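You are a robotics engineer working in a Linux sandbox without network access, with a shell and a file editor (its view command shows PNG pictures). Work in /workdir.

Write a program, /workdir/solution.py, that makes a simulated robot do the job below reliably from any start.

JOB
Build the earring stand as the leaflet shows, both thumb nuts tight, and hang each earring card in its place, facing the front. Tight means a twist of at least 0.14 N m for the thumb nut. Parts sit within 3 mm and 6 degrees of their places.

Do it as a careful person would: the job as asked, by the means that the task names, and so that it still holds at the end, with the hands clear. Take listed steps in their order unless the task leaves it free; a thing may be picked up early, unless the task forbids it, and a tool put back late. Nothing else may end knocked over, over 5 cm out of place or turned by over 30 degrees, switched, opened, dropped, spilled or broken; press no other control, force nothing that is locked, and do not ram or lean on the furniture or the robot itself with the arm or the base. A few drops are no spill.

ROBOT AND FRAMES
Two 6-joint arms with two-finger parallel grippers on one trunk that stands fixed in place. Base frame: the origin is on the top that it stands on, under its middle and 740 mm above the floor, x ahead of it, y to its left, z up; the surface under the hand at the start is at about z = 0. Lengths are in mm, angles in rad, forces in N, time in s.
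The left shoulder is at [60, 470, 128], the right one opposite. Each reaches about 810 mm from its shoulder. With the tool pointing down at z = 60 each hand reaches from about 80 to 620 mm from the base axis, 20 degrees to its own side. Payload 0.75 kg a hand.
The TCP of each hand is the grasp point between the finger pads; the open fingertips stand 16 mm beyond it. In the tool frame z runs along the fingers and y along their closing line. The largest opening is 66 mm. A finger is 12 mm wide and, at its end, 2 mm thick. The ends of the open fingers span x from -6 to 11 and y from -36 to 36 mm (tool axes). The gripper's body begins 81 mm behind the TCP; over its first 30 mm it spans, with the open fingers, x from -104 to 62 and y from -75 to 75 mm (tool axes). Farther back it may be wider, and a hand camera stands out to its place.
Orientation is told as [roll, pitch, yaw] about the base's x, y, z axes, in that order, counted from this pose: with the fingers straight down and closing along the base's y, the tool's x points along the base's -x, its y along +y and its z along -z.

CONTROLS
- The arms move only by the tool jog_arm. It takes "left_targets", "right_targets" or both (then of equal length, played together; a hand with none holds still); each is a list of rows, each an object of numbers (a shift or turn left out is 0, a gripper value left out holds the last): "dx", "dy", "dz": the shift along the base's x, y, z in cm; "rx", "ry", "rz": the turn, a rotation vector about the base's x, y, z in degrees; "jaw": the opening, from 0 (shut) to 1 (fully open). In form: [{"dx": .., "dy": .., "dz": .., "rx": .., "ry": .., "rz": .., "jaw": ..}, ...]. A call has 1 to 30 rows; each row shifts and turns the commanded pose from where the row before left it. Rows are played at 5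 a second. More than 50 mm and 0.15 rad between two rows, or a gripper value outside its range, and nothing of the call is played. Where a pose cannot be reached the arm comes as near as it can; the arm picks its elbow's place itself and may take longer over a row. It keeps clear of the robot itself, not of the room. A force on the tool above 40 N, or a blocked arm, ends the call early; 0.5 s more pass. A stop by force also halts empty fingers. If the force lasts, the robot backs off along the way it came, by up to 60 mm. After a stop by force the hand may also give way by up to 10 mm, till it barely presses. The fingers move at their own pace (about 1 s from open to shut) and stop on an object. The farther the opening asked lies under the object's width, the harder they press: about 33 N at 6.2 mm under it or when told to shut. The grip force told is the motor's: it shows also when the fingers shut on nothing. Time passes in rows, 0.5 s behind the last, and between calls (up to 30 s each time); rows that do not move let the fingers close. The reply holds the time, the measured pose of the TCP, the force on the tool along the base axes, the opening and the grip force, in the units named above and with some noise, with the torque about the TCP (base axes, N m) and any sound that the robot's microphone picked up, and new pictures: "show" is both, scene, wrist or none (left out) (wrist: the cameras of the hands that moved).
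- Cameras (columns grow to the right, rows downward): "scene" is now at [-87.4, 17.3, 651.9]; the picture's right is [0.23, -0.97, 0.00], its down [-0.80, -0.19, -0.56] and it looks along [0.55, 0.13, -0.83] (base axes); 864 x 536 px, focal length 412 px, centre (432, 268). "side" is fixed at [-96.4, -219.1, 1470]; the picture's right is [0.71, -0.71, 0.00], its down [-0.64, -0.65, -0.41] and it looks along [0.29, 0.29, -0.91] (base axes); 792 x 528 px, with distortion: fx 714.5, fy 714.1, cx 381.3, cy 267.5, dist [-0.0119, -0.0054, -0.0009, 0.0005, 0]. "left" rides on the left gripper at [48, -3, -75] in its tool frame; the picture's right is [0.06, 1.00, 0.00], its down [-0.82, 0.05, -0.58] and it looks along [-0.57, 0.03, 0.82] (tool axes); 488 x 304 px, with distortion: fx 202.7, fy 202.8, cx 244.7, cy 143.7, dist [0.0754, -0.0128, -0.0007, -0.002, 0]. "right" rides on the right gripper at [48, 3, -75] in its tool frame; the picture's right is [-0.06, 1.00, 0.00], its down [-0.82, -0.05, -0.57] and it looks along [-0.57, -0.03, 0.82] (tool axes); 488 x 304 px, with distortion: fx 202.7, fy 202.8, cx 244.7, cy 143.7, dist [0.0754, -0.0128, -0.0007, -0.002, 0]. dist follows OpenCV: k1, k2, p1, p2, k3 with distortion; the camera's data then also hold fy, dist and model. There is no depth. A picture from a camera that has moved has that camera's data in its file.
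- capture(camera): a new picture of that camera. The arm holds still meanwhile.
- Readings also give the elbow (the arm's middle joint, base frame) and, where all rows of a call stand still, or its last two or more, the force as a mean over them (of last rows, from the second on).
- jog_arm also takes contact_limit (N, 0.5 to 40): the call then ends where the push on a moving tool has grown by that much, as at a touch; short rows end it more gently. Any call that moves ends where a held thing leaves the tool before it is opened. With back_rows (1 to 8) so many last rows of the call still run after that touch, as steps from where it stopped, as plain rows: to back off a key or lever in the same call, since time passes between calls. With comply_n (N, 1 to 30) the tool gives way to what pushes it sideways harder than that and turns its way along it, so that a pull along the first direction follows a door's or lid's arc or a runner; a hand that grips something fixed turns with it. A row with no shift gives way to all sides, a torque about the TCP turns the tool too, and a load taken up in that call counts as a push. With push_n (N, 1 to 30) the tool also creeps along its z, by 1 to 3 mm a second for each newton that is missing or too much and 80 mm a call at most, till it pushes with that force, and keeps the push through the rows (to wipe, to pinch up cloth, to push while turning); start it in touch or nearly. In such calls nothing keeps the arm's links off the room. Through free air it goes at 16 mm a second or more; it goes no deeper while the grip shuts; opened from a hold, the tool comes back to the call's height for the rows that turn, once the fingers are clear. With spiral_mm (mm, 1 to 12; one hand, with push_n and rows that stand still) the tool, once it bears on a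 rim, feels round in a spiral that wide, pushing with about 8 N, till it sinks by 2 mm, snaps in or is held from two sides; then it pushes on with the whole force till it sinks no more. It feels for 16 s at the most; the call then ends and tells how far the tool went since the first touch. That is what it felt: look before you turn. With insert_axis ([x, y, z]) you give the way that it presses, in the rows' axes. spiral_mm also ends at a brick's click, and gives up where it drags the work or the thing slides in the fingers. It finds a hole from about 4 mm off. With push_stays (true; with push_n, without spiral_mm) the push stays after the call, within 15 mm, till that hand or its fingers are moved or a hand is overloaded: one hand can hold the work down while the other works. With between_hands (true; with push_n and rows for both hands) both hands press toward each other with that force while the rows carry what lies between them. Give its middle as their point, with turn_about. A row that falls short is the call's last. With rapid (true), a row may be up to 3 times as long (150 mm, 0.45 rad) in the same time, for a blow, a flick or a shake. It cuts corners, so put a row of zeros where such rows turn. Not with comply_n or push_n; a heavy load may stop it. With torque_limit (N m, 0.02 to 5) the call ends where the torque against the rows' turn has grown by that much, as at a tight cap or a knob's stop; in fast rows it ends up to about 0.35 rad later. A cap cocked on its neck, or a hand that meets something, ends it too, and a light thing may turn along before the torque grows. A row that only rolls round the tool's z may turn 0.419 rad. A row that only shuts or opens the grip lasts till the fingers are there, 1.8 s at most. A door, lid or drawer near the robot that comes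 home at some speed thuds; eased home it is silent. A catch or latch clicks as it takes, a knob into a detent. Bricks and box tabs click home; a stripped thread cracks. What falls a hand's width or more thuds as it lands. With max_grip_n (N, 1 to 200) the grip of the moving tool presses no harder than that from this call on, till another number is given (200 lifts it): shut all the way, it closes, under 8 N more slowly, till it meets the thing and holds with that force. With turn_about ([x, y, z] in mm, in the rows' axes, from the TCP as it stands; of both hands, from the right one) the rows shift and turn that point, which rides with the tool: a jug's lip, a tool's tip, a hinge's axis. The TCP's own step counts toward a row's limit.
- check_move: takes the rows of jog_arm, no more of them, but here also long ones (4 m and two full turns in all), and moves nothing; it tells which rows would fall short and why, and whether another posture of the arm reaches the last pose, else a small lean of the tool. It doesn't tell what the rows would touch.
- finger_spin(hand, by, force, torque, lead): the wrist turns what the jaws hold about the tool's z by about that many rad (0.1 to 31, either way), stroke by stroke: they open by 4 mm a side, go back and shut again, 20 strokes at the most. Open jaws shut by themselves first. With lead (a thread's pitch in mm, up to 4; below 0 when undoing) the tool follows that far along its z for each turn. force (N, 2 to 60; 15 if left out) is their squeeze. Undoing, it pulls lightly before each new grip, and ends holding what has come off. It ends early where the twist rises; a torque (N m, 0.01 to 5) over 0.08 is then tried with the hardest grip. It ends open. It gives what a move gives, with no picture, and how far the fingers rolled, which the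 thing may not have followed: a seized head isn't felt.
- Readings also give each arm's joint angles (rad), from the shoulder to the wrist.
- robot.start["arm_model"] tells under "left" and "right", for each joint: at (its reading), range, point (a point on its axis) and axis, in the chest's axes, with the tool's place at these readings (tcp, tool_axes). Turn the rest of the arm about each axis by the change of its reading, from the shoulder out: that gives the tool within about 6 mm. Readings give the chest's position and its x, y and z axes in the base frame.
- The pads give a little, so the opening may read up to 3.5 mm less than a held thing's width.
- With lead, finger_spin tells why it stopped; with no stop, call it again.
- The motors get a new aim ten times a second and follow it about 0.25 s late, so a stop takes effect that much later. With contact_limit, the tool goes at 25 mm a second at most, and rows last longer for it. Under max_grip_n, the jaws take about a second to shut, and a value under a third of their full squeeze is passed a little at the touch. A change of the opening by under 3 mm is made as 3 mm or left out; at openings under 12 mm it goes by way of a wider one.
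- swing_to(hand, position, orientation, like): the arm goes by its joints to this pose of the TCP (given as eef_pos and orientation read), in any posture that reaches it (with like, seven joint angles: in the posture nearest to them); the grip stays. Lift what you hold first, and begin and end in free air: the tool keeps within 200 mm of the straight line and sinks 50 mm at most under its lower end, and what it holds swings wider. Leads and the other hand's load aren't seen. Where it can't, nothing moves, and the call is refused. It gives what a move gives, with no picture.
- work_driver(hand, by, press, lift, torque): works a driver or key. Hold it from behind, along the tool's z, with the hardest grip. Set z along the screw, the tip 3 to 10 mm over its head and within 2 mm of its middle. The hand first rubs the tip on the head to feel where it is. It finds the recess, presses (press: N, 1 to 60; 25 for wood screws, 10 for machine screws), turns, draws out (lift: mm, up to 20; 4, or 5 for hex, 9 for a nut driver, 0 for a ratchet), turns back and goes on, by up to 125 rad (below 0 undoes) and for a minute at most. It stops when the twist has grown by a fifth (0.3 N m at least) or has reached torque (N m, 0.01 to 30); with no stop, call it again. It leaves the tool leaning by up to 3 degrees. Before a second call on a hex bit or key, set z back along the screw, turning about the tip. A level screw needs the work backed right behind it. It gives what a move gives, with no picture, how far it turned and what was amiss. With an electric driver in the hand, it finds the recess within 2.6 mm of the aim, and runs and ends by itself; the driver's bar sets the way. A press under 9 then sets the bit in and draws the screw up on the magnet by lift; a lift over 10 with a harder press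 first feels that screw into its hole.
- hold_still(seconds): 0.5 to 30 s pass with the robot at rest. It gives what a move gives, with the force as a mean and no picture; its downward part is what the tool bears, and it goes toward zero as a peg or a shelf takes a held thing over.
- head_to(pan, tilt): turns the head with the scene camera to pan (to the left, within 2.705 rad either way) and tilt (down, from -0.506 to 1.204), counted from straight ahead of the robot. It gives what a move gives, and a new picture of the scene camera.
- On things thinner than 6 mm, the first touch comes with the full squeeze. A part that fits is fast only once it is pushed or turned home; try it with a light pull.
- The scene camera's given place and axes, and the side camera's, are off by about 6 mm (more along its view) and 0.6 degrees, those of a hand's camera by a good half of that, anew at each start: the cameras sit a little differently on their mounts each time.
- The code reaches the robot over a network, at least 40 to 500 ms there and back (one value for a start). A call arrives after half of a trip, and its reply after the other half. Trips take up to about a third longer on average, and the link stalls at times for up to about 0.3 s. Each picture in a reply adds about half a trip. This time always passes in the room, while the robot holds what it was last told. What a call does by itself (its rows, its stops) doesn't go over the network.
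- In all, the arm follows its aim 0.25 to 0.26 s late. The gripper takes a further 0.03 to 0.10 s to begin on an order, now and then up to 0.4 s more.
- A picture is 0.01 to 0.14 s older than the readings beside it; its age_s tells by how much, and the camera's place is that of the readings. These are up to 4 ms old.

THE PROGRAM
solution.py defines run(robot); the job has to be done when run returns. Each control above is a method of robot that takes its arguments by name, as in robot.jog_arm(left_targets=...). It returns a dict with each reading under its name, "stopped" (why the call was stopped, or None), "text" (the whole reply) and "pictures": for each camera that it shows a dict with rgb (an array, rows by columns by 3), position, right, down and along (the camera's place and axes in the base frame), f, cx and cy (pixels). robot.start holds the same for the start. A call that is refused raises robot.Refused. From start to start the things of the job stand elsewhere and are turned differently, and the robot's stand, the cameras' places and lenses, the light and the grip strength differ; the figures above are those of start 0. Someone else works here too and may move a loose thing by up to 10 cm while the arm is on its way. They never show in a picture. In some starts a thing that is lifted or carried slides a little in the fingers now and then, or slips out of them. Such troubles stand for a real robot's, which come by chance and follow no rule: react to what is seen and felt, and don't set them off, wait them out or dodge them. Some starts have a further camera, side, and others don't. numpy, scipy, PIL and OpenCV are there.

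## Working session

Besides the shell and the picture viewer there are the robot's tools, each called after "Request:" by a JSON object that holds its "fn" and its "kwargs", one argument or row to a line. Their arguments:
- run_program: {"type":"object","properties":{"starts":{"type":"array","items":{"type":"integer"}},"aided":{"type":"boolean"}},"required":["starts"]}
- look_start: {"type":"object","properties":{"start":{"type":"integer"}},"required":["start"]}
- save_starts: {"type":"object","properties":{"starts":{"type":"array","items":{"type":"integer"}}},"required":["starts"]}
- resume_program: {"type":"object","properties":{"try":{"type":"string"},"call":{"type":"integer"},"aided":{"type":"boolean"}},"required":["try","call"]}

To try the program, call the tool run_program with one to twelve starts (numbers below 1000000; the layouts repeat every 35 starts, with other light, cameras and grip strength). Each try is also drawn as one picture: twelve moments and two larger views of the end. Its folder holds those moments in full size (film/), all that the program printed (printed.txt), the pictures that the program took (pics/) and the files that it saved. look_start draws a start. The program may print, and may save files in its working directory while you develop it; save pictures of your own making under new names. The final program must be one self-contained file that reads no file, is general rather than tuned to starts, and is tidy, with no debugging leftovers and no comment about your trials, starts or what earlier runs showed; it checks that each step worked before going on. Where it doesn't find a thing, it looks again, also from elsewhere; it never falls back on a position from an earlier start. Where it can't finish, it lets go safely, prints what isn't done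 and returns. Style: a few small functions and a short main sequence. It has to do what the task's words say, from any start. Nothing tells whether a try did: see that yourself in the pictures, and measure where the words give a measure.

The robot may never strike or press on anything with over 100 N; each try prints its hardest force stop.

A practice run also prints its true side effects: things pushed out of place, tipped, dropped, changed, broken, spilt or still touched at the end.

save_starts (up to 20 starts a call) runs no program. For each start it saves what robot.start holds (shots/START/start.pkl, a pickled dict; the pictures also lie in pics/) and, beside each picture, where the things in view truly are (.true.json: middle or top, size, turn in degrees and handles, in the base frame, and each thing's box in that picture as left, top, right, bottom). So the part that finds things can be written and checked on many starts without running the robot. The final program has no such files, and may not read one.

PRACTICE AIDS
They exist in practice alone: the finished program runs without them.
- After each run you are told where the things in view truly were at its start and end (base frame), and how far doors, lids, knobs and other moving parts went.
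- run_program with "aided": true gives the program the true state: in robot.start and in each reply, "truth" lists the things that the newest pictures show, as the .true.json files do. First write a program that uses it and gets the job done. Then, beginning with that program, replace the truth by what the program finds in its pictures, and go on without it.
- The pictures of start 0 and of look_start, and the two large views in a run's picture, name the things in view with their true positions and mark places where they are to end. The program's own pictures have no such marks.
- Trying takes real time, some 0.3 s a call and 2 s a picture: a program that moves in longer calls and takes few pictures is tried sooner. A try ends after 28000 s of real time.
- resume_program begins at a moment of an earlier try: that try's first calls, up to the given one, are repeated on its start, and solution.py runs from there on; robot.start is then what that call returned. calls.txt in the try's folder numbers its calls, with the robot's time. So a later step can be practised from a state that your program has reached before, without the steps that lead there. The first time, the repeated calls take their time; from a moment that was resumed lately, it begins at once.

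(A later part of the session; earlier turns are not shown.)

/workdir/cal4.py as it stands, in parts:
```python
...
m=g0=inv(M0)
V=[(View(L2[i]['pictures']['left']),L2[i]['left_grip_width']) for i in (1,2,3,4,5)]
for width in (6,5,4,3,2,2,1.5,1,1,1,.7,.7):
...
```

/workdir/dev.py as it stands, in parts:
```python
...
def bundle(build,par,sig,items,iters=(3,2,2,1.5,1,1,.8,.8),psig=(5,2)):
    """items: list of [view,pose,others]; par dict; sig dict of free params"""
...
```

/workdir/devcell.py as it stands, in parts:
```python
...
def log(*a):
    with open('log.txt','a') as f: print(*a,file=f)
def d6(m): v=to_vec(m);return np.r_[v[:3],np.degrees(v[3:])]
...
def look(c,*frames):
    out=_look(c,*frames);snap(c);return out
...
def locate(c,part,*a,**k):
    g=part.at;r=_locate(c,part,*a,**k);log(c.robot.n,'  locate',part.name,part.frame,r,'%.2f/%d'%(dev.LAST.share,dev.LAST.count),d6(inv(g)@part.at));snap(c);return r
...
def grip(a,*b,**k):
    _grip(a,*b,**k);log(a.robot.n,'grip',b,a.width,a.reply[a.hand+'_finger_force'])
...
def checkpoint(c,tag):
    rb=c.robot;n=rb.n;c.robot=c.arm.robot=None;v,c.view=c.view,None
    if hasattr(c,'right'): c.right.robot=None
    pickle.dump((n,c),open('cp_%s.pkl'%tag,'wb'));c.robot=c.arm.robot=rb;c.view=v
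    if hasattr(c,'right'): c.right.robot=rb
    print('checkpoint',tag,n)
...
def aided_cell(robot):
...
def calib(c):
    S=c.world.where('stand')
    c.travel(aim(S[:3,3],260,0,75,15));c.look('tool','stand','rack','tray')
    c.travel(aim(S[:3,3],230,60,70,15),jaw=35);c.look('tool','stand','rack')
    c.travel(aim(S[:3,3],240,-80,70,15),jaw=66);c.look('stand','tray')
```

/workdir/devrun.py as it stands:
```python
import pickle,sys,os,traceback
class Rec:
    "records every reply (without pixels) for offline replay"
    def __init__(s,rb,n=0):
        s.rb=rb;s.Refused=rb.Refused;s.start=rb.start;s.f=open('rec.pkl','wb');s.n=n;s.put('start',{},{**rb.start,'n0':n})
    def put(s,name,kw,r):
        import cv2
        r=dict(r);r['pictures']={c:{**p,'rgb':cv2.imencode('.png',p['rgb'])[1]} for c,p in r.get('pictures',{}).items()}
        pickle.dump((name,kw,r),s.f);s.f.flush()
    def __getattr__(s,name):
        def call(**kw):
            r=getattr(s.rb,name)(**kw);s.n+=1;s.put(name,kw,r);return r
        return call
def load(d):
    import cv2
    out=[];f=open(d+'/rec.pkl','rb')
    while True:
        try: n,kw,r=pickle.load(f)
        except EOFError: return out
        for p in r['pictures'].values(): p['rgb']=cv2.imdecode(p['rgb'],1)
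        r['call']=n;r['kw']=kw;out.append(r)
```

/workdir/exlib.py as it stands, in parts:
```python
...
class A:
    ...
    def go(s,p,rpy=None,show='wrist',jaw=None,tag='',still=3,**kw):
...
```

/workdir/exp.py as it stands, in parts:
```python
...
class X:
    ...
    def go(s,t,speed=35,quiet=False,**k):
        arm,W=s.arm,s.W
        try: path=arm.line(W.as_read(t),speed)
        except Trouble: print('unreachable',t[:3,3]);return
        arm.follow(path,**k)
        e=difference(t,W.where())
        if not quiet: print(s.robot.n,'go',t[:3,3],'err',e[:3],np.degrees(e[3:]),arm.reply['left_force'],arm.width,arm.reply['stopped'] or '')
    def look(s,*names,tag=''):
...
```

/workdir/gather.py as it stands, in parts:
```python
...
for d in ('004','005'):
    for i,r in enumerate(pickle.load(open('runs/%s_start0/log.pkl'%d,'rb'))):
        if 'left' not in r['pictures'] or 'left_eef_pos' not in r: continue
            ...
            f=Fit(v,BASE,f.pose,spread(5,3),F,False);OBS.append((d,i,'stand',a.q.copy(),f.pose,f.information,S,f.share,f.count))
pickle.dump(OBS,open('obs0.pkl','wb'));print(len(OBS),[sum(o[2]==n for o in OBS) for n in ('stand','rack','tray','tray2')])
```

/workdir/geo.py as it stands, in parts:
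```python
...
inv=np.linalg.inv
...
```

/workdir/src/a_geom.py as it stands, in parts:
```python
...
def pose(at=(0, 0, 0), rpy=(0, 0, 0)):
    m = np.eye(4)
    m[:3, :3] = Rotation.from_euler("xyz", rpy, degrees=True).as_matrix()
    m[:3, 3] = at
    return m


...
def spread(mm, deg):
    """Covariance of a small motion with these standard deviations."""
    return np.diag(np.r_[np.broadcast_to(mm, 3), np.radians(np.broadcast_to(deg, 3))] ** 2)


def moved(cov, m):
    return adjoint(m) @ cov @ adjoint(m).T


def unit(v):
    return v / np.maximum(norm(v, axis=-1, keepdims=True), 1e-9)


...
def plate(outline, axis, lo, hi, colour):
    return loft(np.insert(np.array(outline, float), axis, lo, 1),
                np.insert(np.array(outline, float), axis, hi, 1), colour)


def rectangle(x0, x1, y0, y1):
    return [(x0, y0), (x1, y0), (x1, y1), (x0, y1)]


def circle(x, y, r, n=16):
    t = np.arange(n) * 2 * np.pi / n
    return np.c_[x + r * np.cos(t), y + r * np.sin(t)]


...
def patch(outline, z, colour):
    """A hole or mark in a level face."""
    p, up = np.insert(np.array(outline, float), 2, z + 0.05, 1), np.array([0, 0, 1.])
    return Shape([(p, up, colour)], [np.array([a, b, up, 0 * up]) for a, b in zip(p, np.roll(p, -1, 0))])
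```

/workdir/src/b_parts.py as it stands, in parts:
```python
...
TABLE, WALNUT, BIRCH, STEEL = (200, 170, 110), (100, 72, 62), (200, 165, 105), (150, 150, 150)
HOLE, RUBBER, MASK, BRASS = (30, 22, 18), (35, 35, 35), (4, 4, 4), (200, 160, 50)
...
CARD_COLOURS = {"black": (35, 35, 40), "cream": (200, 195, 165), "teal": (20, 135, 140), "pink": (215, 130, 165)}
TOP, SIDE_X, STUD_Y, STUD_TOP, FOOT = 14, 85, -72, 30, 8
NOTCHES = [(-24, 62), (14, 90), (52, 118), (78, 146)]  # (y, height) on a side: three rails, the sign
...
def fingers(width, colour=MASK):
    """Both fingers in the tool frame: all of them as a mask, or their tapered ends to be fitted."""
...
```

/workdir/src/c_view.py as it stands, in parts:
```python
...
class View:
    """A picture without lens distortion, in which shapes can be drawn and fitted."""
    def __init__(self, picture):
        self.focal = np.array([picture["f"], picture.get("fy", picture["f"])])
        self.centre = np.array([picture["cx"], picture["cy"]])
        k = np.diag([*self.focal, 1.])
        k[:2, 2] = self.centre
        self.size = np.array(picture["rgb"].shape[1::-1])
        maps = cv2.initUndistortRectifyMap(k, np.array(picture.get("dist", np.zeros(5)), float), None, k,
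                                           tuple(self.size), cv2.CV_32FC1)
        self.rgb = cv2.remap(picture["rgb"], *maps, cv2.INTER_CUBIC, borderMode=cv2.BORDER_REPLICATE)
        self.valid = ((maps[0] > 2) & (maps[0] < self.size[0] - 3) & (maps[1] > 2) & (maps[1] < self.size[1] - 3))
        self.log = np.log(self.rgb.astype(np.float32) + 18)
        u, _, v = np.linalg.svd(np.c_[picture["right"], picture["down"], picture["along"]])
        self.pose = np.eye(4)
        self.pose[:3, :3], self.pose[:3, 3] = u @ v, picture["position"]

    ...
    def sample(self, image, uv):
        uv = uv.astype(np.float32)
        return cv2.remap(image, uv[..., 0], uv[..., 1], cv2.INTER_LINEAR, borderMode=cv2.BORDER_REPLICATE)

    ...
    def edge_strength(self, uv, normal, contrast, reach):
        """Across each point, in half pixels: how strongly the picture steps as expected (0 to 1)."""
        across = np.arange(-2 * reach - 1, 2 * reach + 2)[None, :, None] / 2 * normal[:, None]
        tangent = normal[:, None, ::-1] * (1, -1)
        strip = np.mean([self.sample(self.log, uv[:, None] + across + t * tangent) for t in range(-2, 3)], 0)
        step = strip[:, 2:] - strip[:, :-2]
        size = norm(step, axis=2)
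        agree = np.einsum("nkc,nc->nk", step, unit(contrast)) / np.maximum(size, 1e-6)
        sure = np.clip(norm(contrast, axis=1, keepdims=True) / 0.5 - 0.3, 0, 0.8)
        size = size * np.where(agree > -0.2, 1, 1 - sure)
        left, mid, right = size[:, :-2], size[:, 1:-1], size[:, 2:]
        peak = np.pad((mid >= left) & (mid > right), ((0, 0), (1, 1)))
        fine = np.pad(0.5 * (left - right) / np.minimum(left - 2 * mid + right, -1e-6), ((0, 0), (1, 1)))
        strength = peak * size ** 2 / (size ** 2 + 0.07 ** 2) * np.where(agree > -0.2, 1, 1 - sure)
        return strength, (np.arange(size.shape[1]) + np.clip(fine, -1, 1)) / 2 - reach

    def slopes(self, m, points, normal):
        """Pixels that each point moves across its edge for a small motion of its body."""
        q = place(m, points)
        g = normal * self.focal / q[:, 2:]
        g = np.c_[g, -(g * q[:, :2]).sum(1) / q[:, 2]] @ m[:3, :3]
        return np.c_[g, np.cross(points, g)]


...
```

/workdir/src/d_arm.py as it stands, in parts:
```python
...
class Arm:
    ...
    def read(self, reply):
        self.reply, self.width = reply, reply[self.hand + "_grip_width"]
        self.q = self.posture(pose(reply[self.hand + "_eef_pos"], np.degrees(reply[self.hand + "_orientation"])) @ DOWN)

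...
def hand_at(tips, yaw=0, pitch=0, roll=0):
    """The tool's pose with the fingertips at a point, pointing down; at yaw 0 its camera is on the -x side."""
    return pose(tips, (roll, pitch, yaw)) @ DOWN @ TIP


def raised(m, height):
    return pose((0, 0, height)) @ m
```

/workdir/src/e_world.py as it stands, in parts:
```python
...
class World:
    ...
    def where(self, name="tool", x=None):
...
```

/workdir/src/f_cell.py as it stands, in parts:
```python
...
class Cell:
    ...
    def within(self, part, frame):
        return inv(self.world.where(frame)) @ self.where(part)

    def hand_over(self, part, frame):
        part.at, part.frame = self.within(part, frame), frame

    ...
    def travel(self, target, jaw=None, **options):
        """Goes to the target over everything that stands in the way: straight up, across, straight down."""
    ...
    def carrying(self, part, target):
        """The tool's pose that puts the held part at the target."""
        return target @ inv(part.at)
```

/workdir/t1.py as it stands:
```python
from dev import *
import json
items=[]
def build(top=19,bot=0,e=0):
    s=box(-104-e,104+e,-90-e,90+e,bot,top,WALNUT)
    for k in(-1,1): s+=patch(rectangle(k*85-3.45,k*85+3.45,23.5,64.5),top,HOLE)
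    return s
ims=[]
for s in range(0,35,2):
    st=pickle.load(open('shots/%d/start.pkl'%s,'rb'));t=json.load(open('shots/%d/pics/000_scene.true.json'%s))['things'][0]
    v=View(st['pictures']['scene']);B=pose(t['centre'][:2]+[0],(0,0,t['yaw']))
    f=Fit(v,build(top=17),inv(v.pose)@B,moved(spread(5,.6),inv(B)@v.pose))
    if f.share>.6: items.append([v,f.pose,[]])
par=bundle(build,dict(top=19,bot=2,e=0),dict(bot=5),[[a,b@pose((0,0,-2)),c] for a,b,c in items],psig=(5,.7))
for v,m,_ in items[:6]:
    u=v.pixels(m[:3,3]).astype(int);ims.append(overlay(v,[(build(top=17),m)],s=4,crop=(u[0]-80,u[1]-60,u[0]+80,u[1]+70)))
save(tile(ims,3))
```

View /workdir/v/a.png

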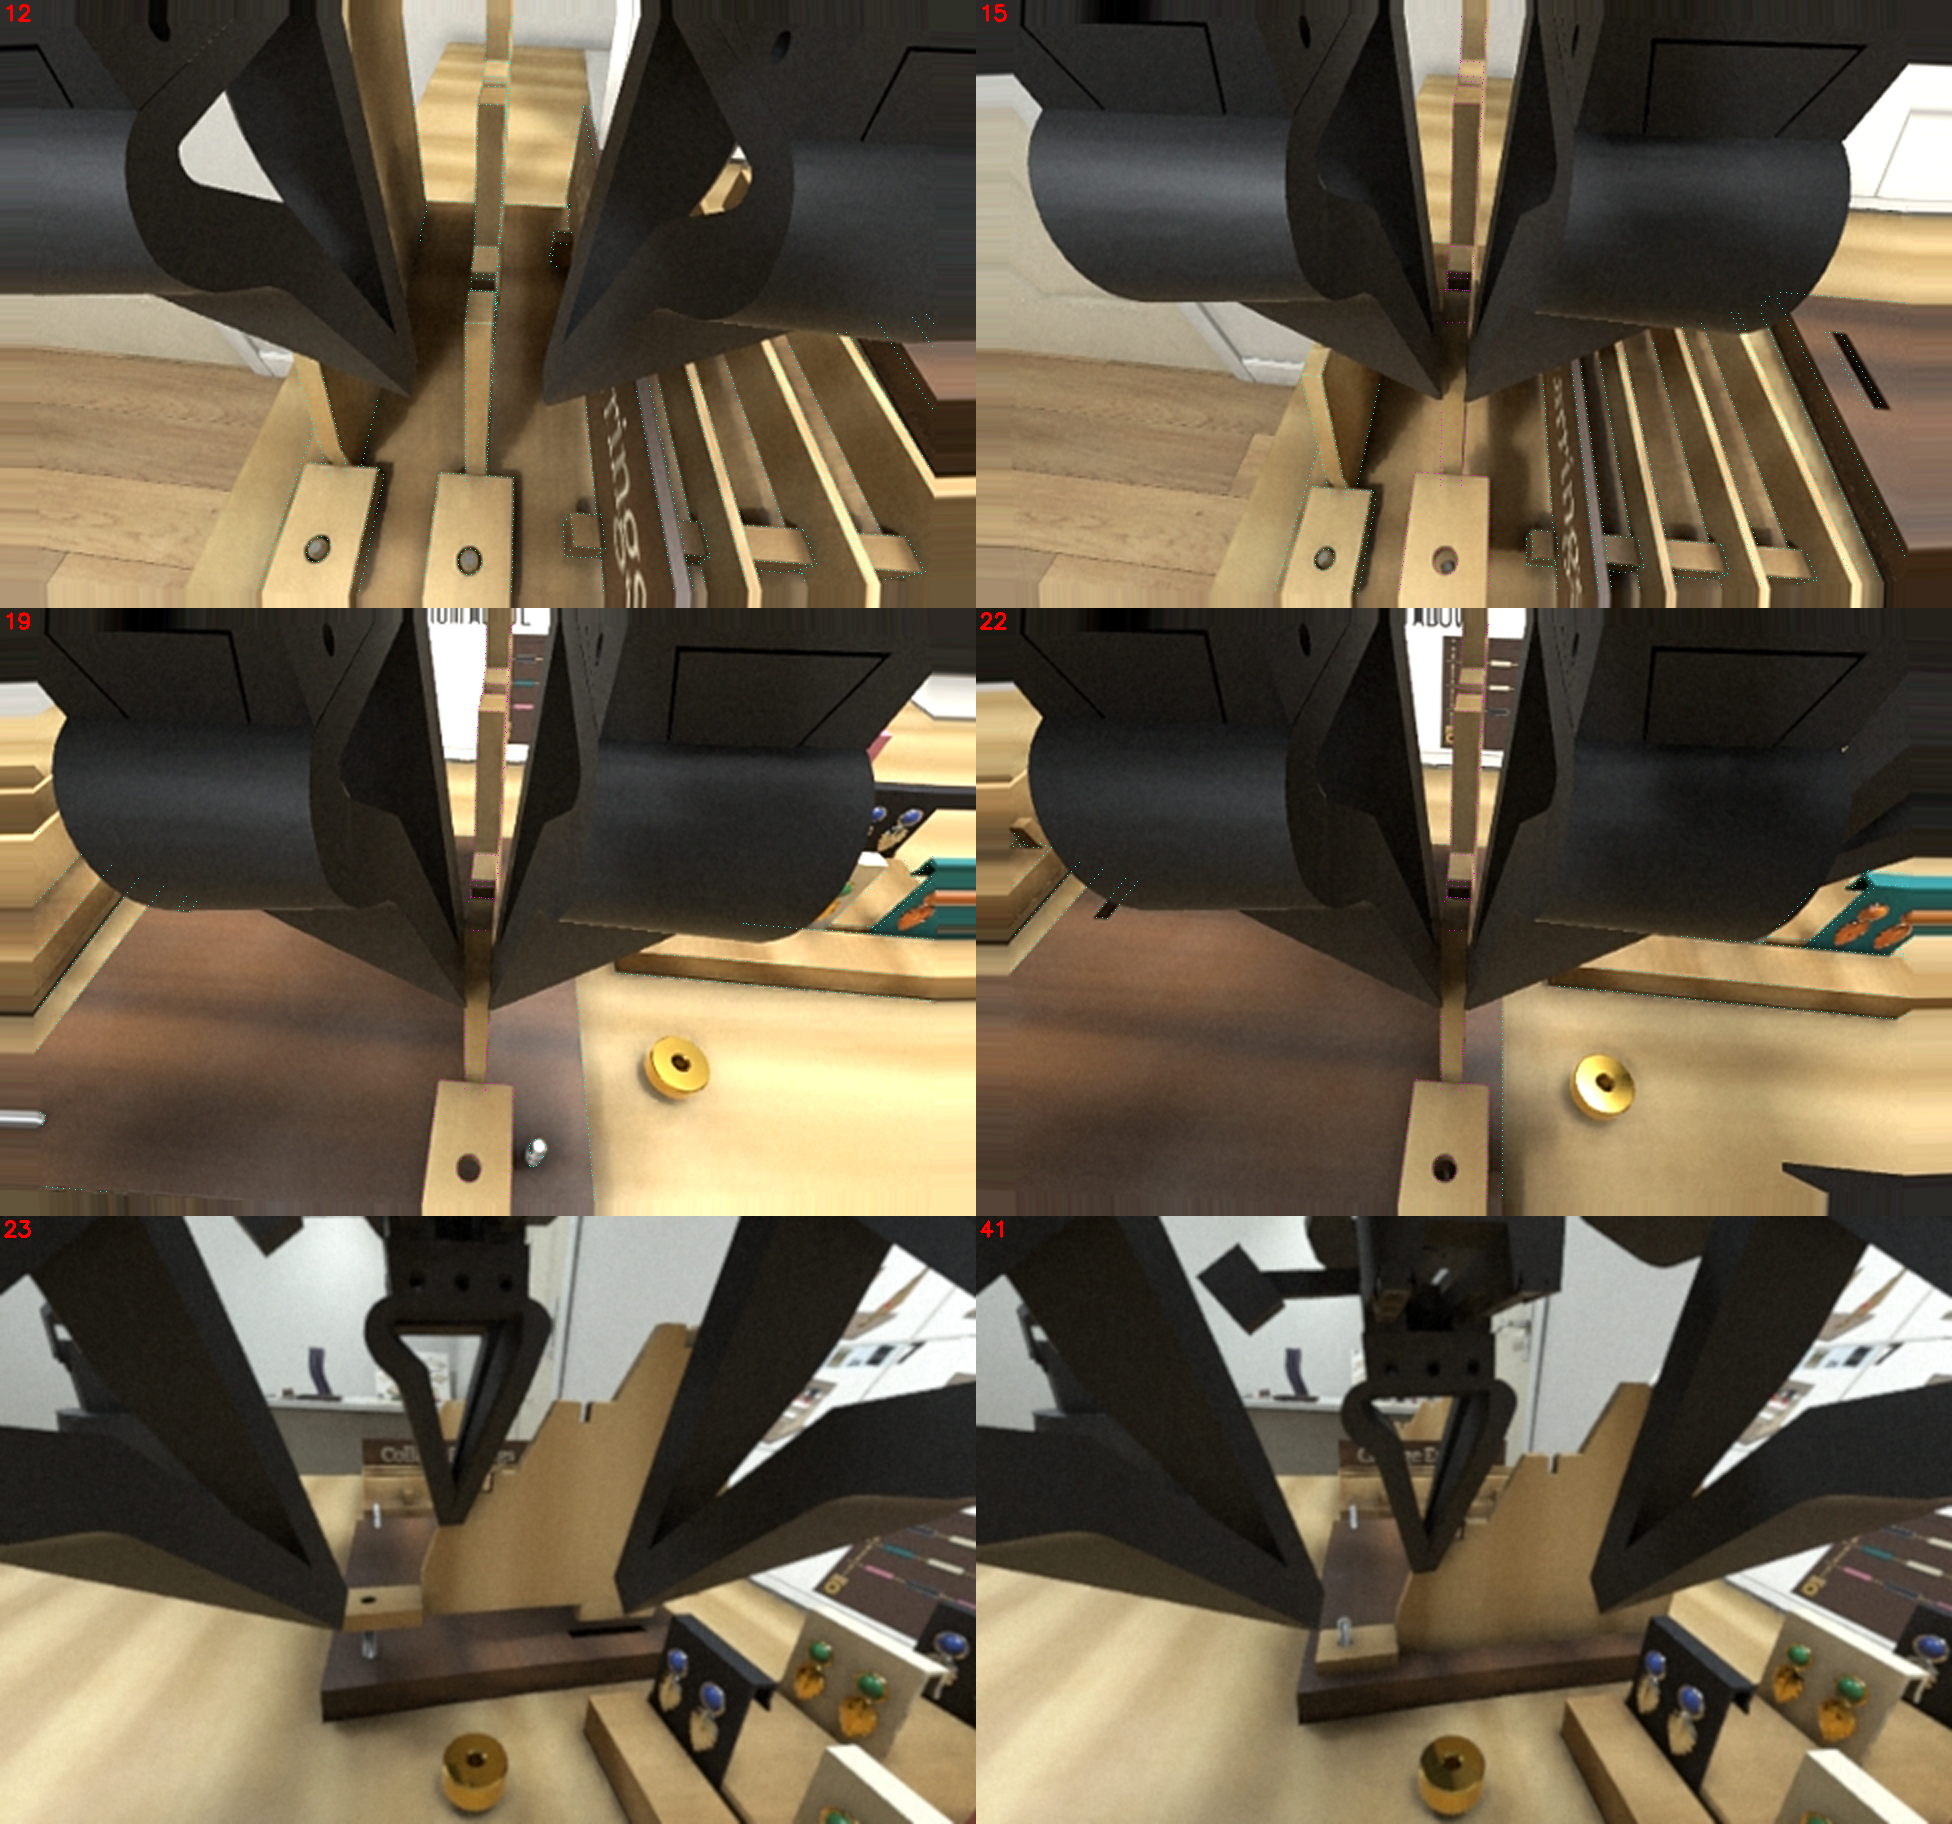

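```bash
cd /workdir && python3 - <<'E'
p='src/c_view.py';s=open(p).read()
s=s.replace("        self.log = np.log(self.rgb.astype(np.float32) + 18)\n","        self.light = self.rgb.astype(np.float32) + 18\n")
a=s.index("        strip = np.mean(");b=s.index("    def slopes")
s=s[:a]+'''        strip = np.mean([self.sample(self.light, uv[:, None] + across + t * tangent) for t in range(-2, 3)], 0)
        step, rise = np.log(strip[:, 2:] / strip[:, :-2]), norm(strip[:, 2:] - strip[:, :-2], axis=2)
        size = norm(step, axis=2)
        agree = np.einsum("nkc,nc->nk", step, unit(contrast)) / np.maximum(size, 1e-6)
        trust = np.where(agree > -0.2, 1, 1 - np.clip(norm(contrast, axis=1, keepdims=True) / 0.5 - 0.3, 0, 0.8))
        left, mid, right = rise[:, :-2], rise[:, 1:-1], rise[:, 2:]
        peak = np.pad((mid >= left) & (mid > right), ((0, 0), (1, 1)))
        fine = np.pad(0.5 * (left - right) / np.minimum(left - 2 * mid + right, -1e-6), ((0, 0), (1, 1)))
        strength = peak * trust * (trust * size) ** 2 / ((trust * size) ** 2 + 0.07 ** 2)
        return strength, (np.arange(size.shape[1]) + np.clip(fine, -1, 1)) / 2 - reach

'''+s[b:]
open(p,'w').write(s)
E
sed -i 's/= 14, 85, -72, 30, 8/= 16, 85, -72, 33, 8/' src/b_parts.py; python3 t1.py | head -1
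cat > t5.py <<'E'
from dev import *
from devrun import load
OBS=pickle.load(open('obs0.pkl','rb'));LL={}
def pic(o):
    if o[0] not in LL: LL[o[0]]=pickle.load(open('runs/%s_start0/log.pkl'%o[0],'rb')) if len(o[0])==3 else load(o[0])
    return LL[o[0]][o[1]]
def build(top=16,sx=85,sw=3.4,s0=23.5,s1=64.5,px=85,py=-72,pr=2.5,pz=33,bot=0,e=0):
    s=box(-104-e,104+e,-90-e,90+e,bot,top,WALNUT)
    for k in(-1,1): s+=patch(rectangle(k*sx-sw,k*sx+sw,s0,s1),top,HOLE)+plate(circle(k*px,py,pr),2,top,pz,STEEL)
    return s
items=[]
for o in OBS:
    if o[2]=='stand' and o[0] in('004','005') and o[8]>150:
        r=pic(o);v=View(r['pictures']['left']);items.append([v,o[4]@pose((0,0,-2)),[(fingers(r['left_grip_width']),inv(CAMERA))]])
bundle(build,dict(top=16,sx=85,sw=3.4,s0=23.5,s1=64.5,px=85,py=-72,pr=2.5,pz=33,bot=0,e=0),dict(bot=3,sx=1,sw=1,s0=1,s1=1,px=1,py=1,pr=1,pz=3),items)
E
python3 t5.py | head -1
```

```text
bot=4.08(0.12)
bot=-0.97(0.41) sx=84.70(0.09) sw=3.53(0.08) s0=27.18(0.40) s1=64.95(0.24) px=85.00(0.11) py=-72.20(0.08) pr=2.51(0.05) pz=32.93(0.26)
```

```bash
cd /workdir
cat > solution.py <<'E'
import sys; sys.path.insert(0,'/workdir')
from devcell import *
GRASP=hand_at((0,-37,42),90,-4)
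IN_HAND=spread((0.5,2,2),(2,0.5,0.7))
def run(robot):
    c=aided_cell(robot);W=c.world;arm=c.arm
    calib(c)
    for side,X in zip([p for p in c.parts if p.name=='side'],(85,-85)):
        s=np.sign(X)
        c.travel(raised(c.where(side)@GRASP,30),jaw=32);c.look('tool','rack');c.locate(side,spread(1,1))
        c.go(c.where(side)@GRASP);arm.grip(0);c.hand_over(side,'tool')
        c.go(raised(W.where(),30))
        at=lambda x,y,z,a=0:c.carrying(side,W.where('stand')@pose((X+x,y-72,TOP+z),(0,0,a))@pose((0,72,0)))
        c.travel(at(-18*s,-12,30));c.look('stand');c.locate(side,moved(IN_HAND,pose((0,-37,42))))
        def rep(t): log('   ',t,'side',d6(inv(pose((X,-72,TOP)))@c.within(side,'stand')@pose((0,-72,0))),arm.reply['left_force'])
        for off in [(0,0,0),(1.5,0,0),(-1.5,0,0),(0,1.5,0),(0,-1.5,0),(0,0,.8),(0,0,-.8),(2.5,0,0),(0,-2.5,0),(0,0,1.5),(0,0,0)]:
            c.go(at(off[0],off[1],24,off[2]));rep('>> %s'%(off,))
            c.go(at(off[0],off[1],13,off[2]),speed=5,pressing=True);rep('>>   mid')
            c.go(at(off[0],off[1],5,off[2]),speed=5,pressing=True);rep('>>   low')
            if c.within(side,'stand')[2,3]<TOP+8: c.go(at(off[0],off[1],-2,off[2]),speed=5,pressing=True);rep('>>   end')
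            if off==(0,0,0) and locals().get('last')==X: break
            last=X
            c.go(at(0,0,24),at(-18*s,-12,30));c.look('stand');c.locate(side,moved(IN_HAND,pose((0,-37,42))))
        arm.grip(24);side.frame,side.at='stand',pose((X,0,TOP));c.go(raised(W.where(),35));c.look('stand')
    checkpoint(c,'sides')
E
```

```text
(no output)
```

Request:
{"fn": "run_program", "kwargs": {
  "starts": [0],
  "aided": true
}}

```text
start 0: the program ran to its end; ended at 209 s after 142 calls; force stops 0; side effects: none; picture: runs/014_start0/film.png
truly, at the start (base frame, mm): earring stand base middle [346.0, 212.0, 18.0], turned -90.0 degrees; stepped side middle [361.0, 518.0, 84.0], turned -87.0 degrees; stepped side middle [363.0, 478.0, 84.0], turned -87.0 degrees; card rail middle [360.0, 364.0, 32.0], turned 3.0 degrees; card rail middle [359.0, 390.0, 32.0], turned 3.0 degrees; card rail middle [358.0, 416.0, 32.0], turned 3.0 degrees; stall sign middle [357.0, 441.0, 45.0], turned 3.0 degrees; earring card middle [436.0, 3.0, 31.0], turned -93.0 degrees; earring card middle [383.0, 62.0, 31.0], turned -93.0 degrees; earring card middle [489.0, -56.0, 31.0], turned -93.0 degrees; earring card middle [378.0, -50.0, 31.0], turned -93.0 degrees; earring card middle [439.0, 59.0, 31.0], turned -93.0 degrees; earring card middle [492.0, 0.0, 31.0], turned -93.0 degrees; earring card middle [433.0, -53.0, 31.0], turned -93.0 degrees; earring card middle [380.0, 6.0, 31.0], turned -93.0 degrees; earring card middle [495.0, 56.0, 31.0], turned -93.0 degrees
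truly, at the end (base frame, mm): earring stand base middle [345.0, 213.0, 18.0], turned -90.0 degrees; stepped side middle [348.0, 298.0, 84.0], turned -90.0 degrees; stepped side middle [346.0, 128.0, 84.0], turned -90.0 degrees; card rail middle [360.0, 364.0, 32.0], turned 3.0 degrees; card rail middle [359.0, 390.0, 32.0], turned 3.0 degrees; card rail middle [358.0, 416.0, 32.0], turned 3.0 degrees; stall sign middle [357.0, 441.0, 45.0], turned 3.0 degrees; earring card middle [436.0, 3.0, 31.0], turned -93.0 degrees; earring card middle [383.0, 62.0, 31.0], turned -93.0 degrees; earring card middle [489.0, -56.0, 31.0], turned -93.0 degrees; earring card middle [378.0, -50.0, 31.0], turned -93.0 degrees; earring card middle [439.0, 59.0, 31.0], turned -93.0 degrees; earring card middle [492.0, 0.0, 31.0], turned -93.0 degrees; earring card middle [433.0, -53.0, 31.0], turned -93.0 degrees; earring card middle [380.0, 6.0, 31.0], turned -93.0 degrees; earring card middle [495.0, 56.0, 31.0], turned -93.0 degrees
checkpoint sides 142
```

```bash
cd /workdir && grep -E '>>|locate|observe' runs/014_start0/log.txt | cut -c1-130 | grep -v observe
```

```text
8   locate side rack True 0.67/157 [-0.23 -0.1   0.25  0.2   0.15  0.11]
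13   locate side tool True 0.74/149 [ 0.04 -0.32  0.28 -0.16  0.38  0.47]
    >> (0, 0, 0) side [-1.47 -0.57 18.81 -0.34  0.82  0.37] [-1.9, 1.7, -1.5]
    >>   mid side [-0.67 -0.9   8.83 -0.55  0.73 -0.04] [0.2, -0.4, 0.4]
    >>   low side [-0.37 -0.24  1.82 -0.23  0.42 -0.05] [-1.2, 0.3, 2.2]
    >>   end side [ 0.29 -0.21  0.3  -0.09  0.12  0.05] [-2.5, 1.9, 13.9]
19   locate side tool True 0.74/157 [ 0.04  0.51  0.49  0.79 -0.02  0.05]
    >> (1.5, 0, 0) side [ 0.37 -0.48 23.74  0.11 -0.09 -0.03] [-1.5, 1.7, -1.2]
    >>   mid side [ 1.07  0.56 13.41  0.01  0.25  0.02] [0.2, 0.9, 1.0]
    >>   low side [ 0.98  0.61  5.89  0.    0.31 -0.05] [0.7, 0.9, 1.3]
    >>   end side [ 1.4  -0.56  1.06  0.1   0.24 -0.17] [-1.2, 1.9, 3.9]
25   locate side tool True 0.78/151 [-0.36  0.01  0.03 -0.1   0.28  0.1 ]
    >> (-1.5, 0, 0) side [-2.16 -0.57 23.58 -0.08  0.2  -0.08] [-1.2, 1.9, -0.8]
    >>   mid side [-1.59  1.99 16.3  -0.04 -0.09  0.31] [0.6, 0.5, 5.5]
    >>   low side [-0.24  1.36  8.11 -0.01 -0.33  0.18] [-1.7, -0.6, 4.0]
30   locate side tool True 0.72/155 [ 0.04 -2.41 -1.68 -2.84 -0.15  0.17]
    >> (0, 1.5, 0) side [-1.31  2.45 23.62  0.08 -0.07 -0.01] [-0.8, 1.2, 0.1]
    >>   mid side [ 0.41  4.4  16.91  0.66 -0.46 -0.05] [1.0, 1.0, 4.7]
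    >>   low side [ 1.    5.74 15.62  0.93 -0.66 -0.07] [-1.5, 3.7, 15.3]
35   locate side tool True 0.79/154 [ 0.04 -2.85 -2.11 -3.59  0.16 -0.29]
    >> (0, -1.5, 0) side [-2.36 -2.76 22.86 -0.13  0.35 -0.09] [-1.8, 2.4, -0.7]
    >>   mid side [ 0.32 -1.12 14.51  0.16  0.13  0.1 ] [0.3, -0.5, -0.2]
    >>   low side [ 0.16 -1.35  6.83  0.09  0.13 -0.03] [-1.1, -0.2, 0.8]
    >>   end side [ 0.63 -1.39  0.91  0.12 -0.    0.17] [-1.7, 0.4, 3.9]
41   locate side tool True 0.75/148 [-0.1  -0.    0.12  0.06 -0.04  0.22]
    >> (0, 0, 0.8) side [-1.07 -0.85 23.7   0.02  0.22  0.89] [-1.4, 1.9, -1.3]
    >>   mid side [ 0.9   0.07 14.22 -0.13 -0.23  0.99] [0.0, -0.4, 0.5]
    >>   low side [ 0.55 -0.21  6.48 -0.13 -0.12  0.71] [-1.1, 0.4, 3.5]
    >>   end side [ 1.14 -1.17  2.02  0.02 -0.25  0.57] [-2.4, 0.0, 3.3]
47   locate side tool True 0.72/151 [ 0.18 -0.23 -0.1  -0.22 -0.05 -0.22]
    >> (0, 0, -0.8) side [-1.32 -0.24 23.07 -0.12  0.02 -0.35] [-2.1, 2.3, -2.0]
    >>   mid side [-0.13  1.12 17.32  0.41  0.01 -1.33] [1.3, -1.3, 3.6]
    >>   low side [ 0.77  3.12 15.62  1.17 -0.35 -1.39] [-2.1, 3.1, 16.4]
52   locate side tool True 0.71/146 [ 0.29 -3.31 -2.28 -3.92 -0.36 -0.01]
    >> (2.5, 0, 0) side [ 1.82 -0.46 24.12  0.03 -0.18 -0.08] [-1.8, 2.6, -0.2]
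    >>   mid side [ 4.59  1.84 17.69  0.39 -0.23  0.02] [1.8, 2.7, 4.8]
    >>   low side [ 5.18  3.9  15.86  0.99 -0.55 -0.28] [-1.5, 2.5, 14.5]
57   locate side tool True 0.67/146 [ 0.34 -2.74 -2.28 -3.7  -0.33 -0.22]
    >> (0, -2.5, 0) side [-0.47 -4.69 23.46 -0.06  0.27 -0.05] [-0.7, 1.6, -0.7]
    >>   mid side [ 0.86 -2.34 12.87  0.17  0.18 -0.08] [0.2, 0.8, 1.7]
    >>   low side [ 0.85 -2.09  6.34  0.24 -0.06 -0.05] [-0.4, 0.3, 1.4]
    >>   end side [ 0.87 -1.82  0.67  0.33 -0.13 -0.19] [-2.2, 0.1, 3.8]
63   locate side tool True 0.62/157 [-0.63  0.16  0.07  0.12  0.35  0.58]
    >> (0, 0, 1.5) side [-0.93 -1.16 22.54  0.03  0.28  1.55] [-0.8, 2.1, -1.4]
    >>   mid side [ 0.96 -0.18 16.48  0.25 -0.25  1.62] [-0.6, 0.5, 3.5]
    >>   low side [ 1.2  -0.84 11.11  0.17 -0.36  1.47] [-4.1, 1.9, 7.2]
68   locate side tool True 0.69/146 [-0.06 -0.37 -0.18 -0.41  0.02  0.01]
    >> (0, 0, 0) side [-0.63 -0.69 23.1  -0.2  -0.04  0.06] [-1.3, 2.6, -0.6]
    >>   mid side [ 0.56 -1.   13.58  0.34  0.28 -0.37] [0.0, 0.4, 0.6]
    >>   low side [ 0.9  -1.38  9.58  0.49  0.26 -0.61] [-3.3, 1.7, 5.9]
76   locate side rack True 0.67/190 [-0.15 -0.09  0.44  0.2   0.17  0.06]
81   locate side tool True 0.70/163 [-0.66 -0.02 -0.2  -0.09  0.19 -0.01]
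    >> (0, 0, 0) side [-0.34  1.21 23.69  0.29  0.43  0.21] [0.3, -0.1, -0.1]
    >>   mid side [-0.18 -0.04 13.26 -0.35  0.14  0.31] [-0.6, -0.2, 0.1]
    >>   low side [-0.44  0.86  5.84 -0.08 -0.16  0.41] [-0.3, -0.3, 1.1]
    >>   end side [-0.37  0.47  0.48  0.03 -0.28  0.29] [-1.2, 0.0, 6.8]
87   locate side tool True 0.71/153 [-0.01  0.18  0.33  0.46  0.1  -0.14]
    >> (1.5, 0, 0) side [ 2.93  0.53 25.58 -0.02 -0.18  0.31] [-1.1, 0.0, 1.4]
    >>   mid side [ 2.48  3.18 17.09  0.39 -0.46 -0.1 ] [1.5, -0.3, 6.1]
    >>   low side [ 3.79  4.63 16.19  1.16 -0.91 -0.23] [-7.0, 3.0, 24.2]
92   locate side tool True 0.73/142 [-0.14 -3.75 -2.38 -4.49  0.14 -0.01]
    >> (-1.5, 0, 0) side [ 0.75 -0.23 25.27 -0.02  0.06 -0.23] [0.8, -1.5, -1.0]
    >>   mid side [-2.35  4.   15.65  0.87 -0.23  0.37] [1.5, 0.6, 5.9]
    >>   low side [-1.51  3.27  7.74  0.85 -0.42  0.52] [-0.9, -1.5, 3.4]
97   locate side tool True 0.62/144 [-0.15 -3.31 -2.31 -4.13 -0.36  0.73]
    >> (0, 1.5, 0) side [-0.01  1.07 25.09  0.39  0.1  -0.35] [1.8, -1.3, -1.2]
    >>   mid side [-1.24  4.71 16.23  0.53 -0.31  0.26] [0.7, 1.4, 7.7]
    >>   low side [ 0.34  5.3  15.94  0.85 -0.68  0.26] [-9.4, 5.4, 26.3]
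102   locate side tool True 0.72/149 [ 0.2  -3.91 -2.48 -4.62  0.14 -0.41]
    >> (0, -1.5, 0) side [ 1.5  -1.79 27.1   0.27 -0.36 -0.21] [1.1, -1.8, -0.8]
    >>   mid side [-0.14  0.31 13.7   0.34 -0.19  0.22] [0.2, -0.4, 0.4]
    >>   low side [ 0.07  0.51  5.83  0.31 -0.23  0.32] [0.8, -0.1, 0.2]
    >>   end side [-0.21  0.53  0.43  0.39 -0.25  0.31] [-2.1, -0.2, 4.1]
108   locate side tool True 0.68/150 [ 0.51  0.01  0.23  0.12 -0.44 -0.15]
    >> (0, 0, 0.8) side [ 0.03 -0.31 23.18 -0.14  0.21  1.05] [-0.9, 1.0, -0.5]
    >>   mid side [ 0.92  0.07 13.71 -0.32  0.11  0.72] [-0.7, -0.2, 0.3]
    >>   low side [ 0.36  0.17  5.43 -0.35  0.19  0.73] [-0.2, 0.3, 0.3]
    >>   end side [ 0.57 -0.52  0.66 -0.26  0.05  0.7 ] [-5.5, 0.7, 4.9]
114   locate side tool True 0.66/154 [-0.24  0.53  0.71  0.92  0.21  0.06]
    >> (0, 0, -0.8) side [ 0.47  0.6  25.47 -0.02 -0.07 -0.5 ] [-0.5, -0.3, 0.0]
    >>   mid side [ 0.79 -0.32 12.61 -0.05 -0.2  -0.94] [0.0, 0.2, 1.1]
    >>   low side [ 1.57 -1.21  8.01  0.06 -0.1  -1.55] [-7.5, 2.9, 13.5]
119   locate side tool True 0.75/143 [-0.24  1.91  1.81  2.49  0.21  0.05]
    >> (2.5, 0, 0) side [ 3.04 -1.6  22.98 -0.37  0.03 -0.01] [-1.1, 0.6, -0.9]
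    >>   mid side [ 3.45  1.79 16.88  0.28 -0.31  0.03] [-2.3, 2.0, 10.6]
    >>   low side [ 6.11  5.86 15.68  1.37 -1.   -0.1 ] [-6.1, 3.0, 25.2]
124   locate side tool True 0.69/146 [ 0.08 -3.4  -2.07 -3.97 -0.05  0.05]
    >> (0, -2.5, 0) side [ 1.09 -1.77 25.3   0.22 -0.16  0.21] [1.8, -1.3, -0.2]
    >>   mid side [ 0.32  0.47 16.32  0.59 -0.11  0.28] [0.3, 1.0, 8.1]
    >>   low side [-0.67  0.85  6.09  0.68 -0.09  0.11] [2.9, 0.0, 0.9]
    >>   end side [-0.51 -0.95 -0.12  0.31 -0.04  0.28] [-1.3, -1.0, 7.0]
130   locate side tool True 0.66/148 [ 0.49  0.22  0.44  0.17 -0.5  -0.25]
    >> (0, 0, 1.5) side [ 0.92  0.45 24.72  0.23  0.23  1.59] [-0.3, -0.3, 0.7]
    >>   mid side [ 0.54  0.08 13.37 -0.19  0.02  1.69] [-0.2, 0.2, 0.9]
    >>   low side [ 1.35 -0.2   8.51 -0.11 -0.17  1.58] [-7.1, 1.2, 11.2]
135   locate side tool True 0.70/151 [-0.31  1.34  1.23  1.81  0.36  0.13]
    >> (0, 0, 0) side [ 1.15  1.   24.11 -0.19  0.07  0.34] [0.2, -0.1, 0.4]
    >>   mid side [-1.02 -0.37 12.06 -0.22 -0.02  0.54] [0.1, -1.3, 1.4]
    >>   low side [-0.91 -0.23  5.4  -0.23  0.02  0.32] [0.5, -1.0, 1.7]
    >>   end side [-0.69  0.59  0.44 -0.02  0.04  0.2 ] [-4.2, 0.6, 11.6]
```

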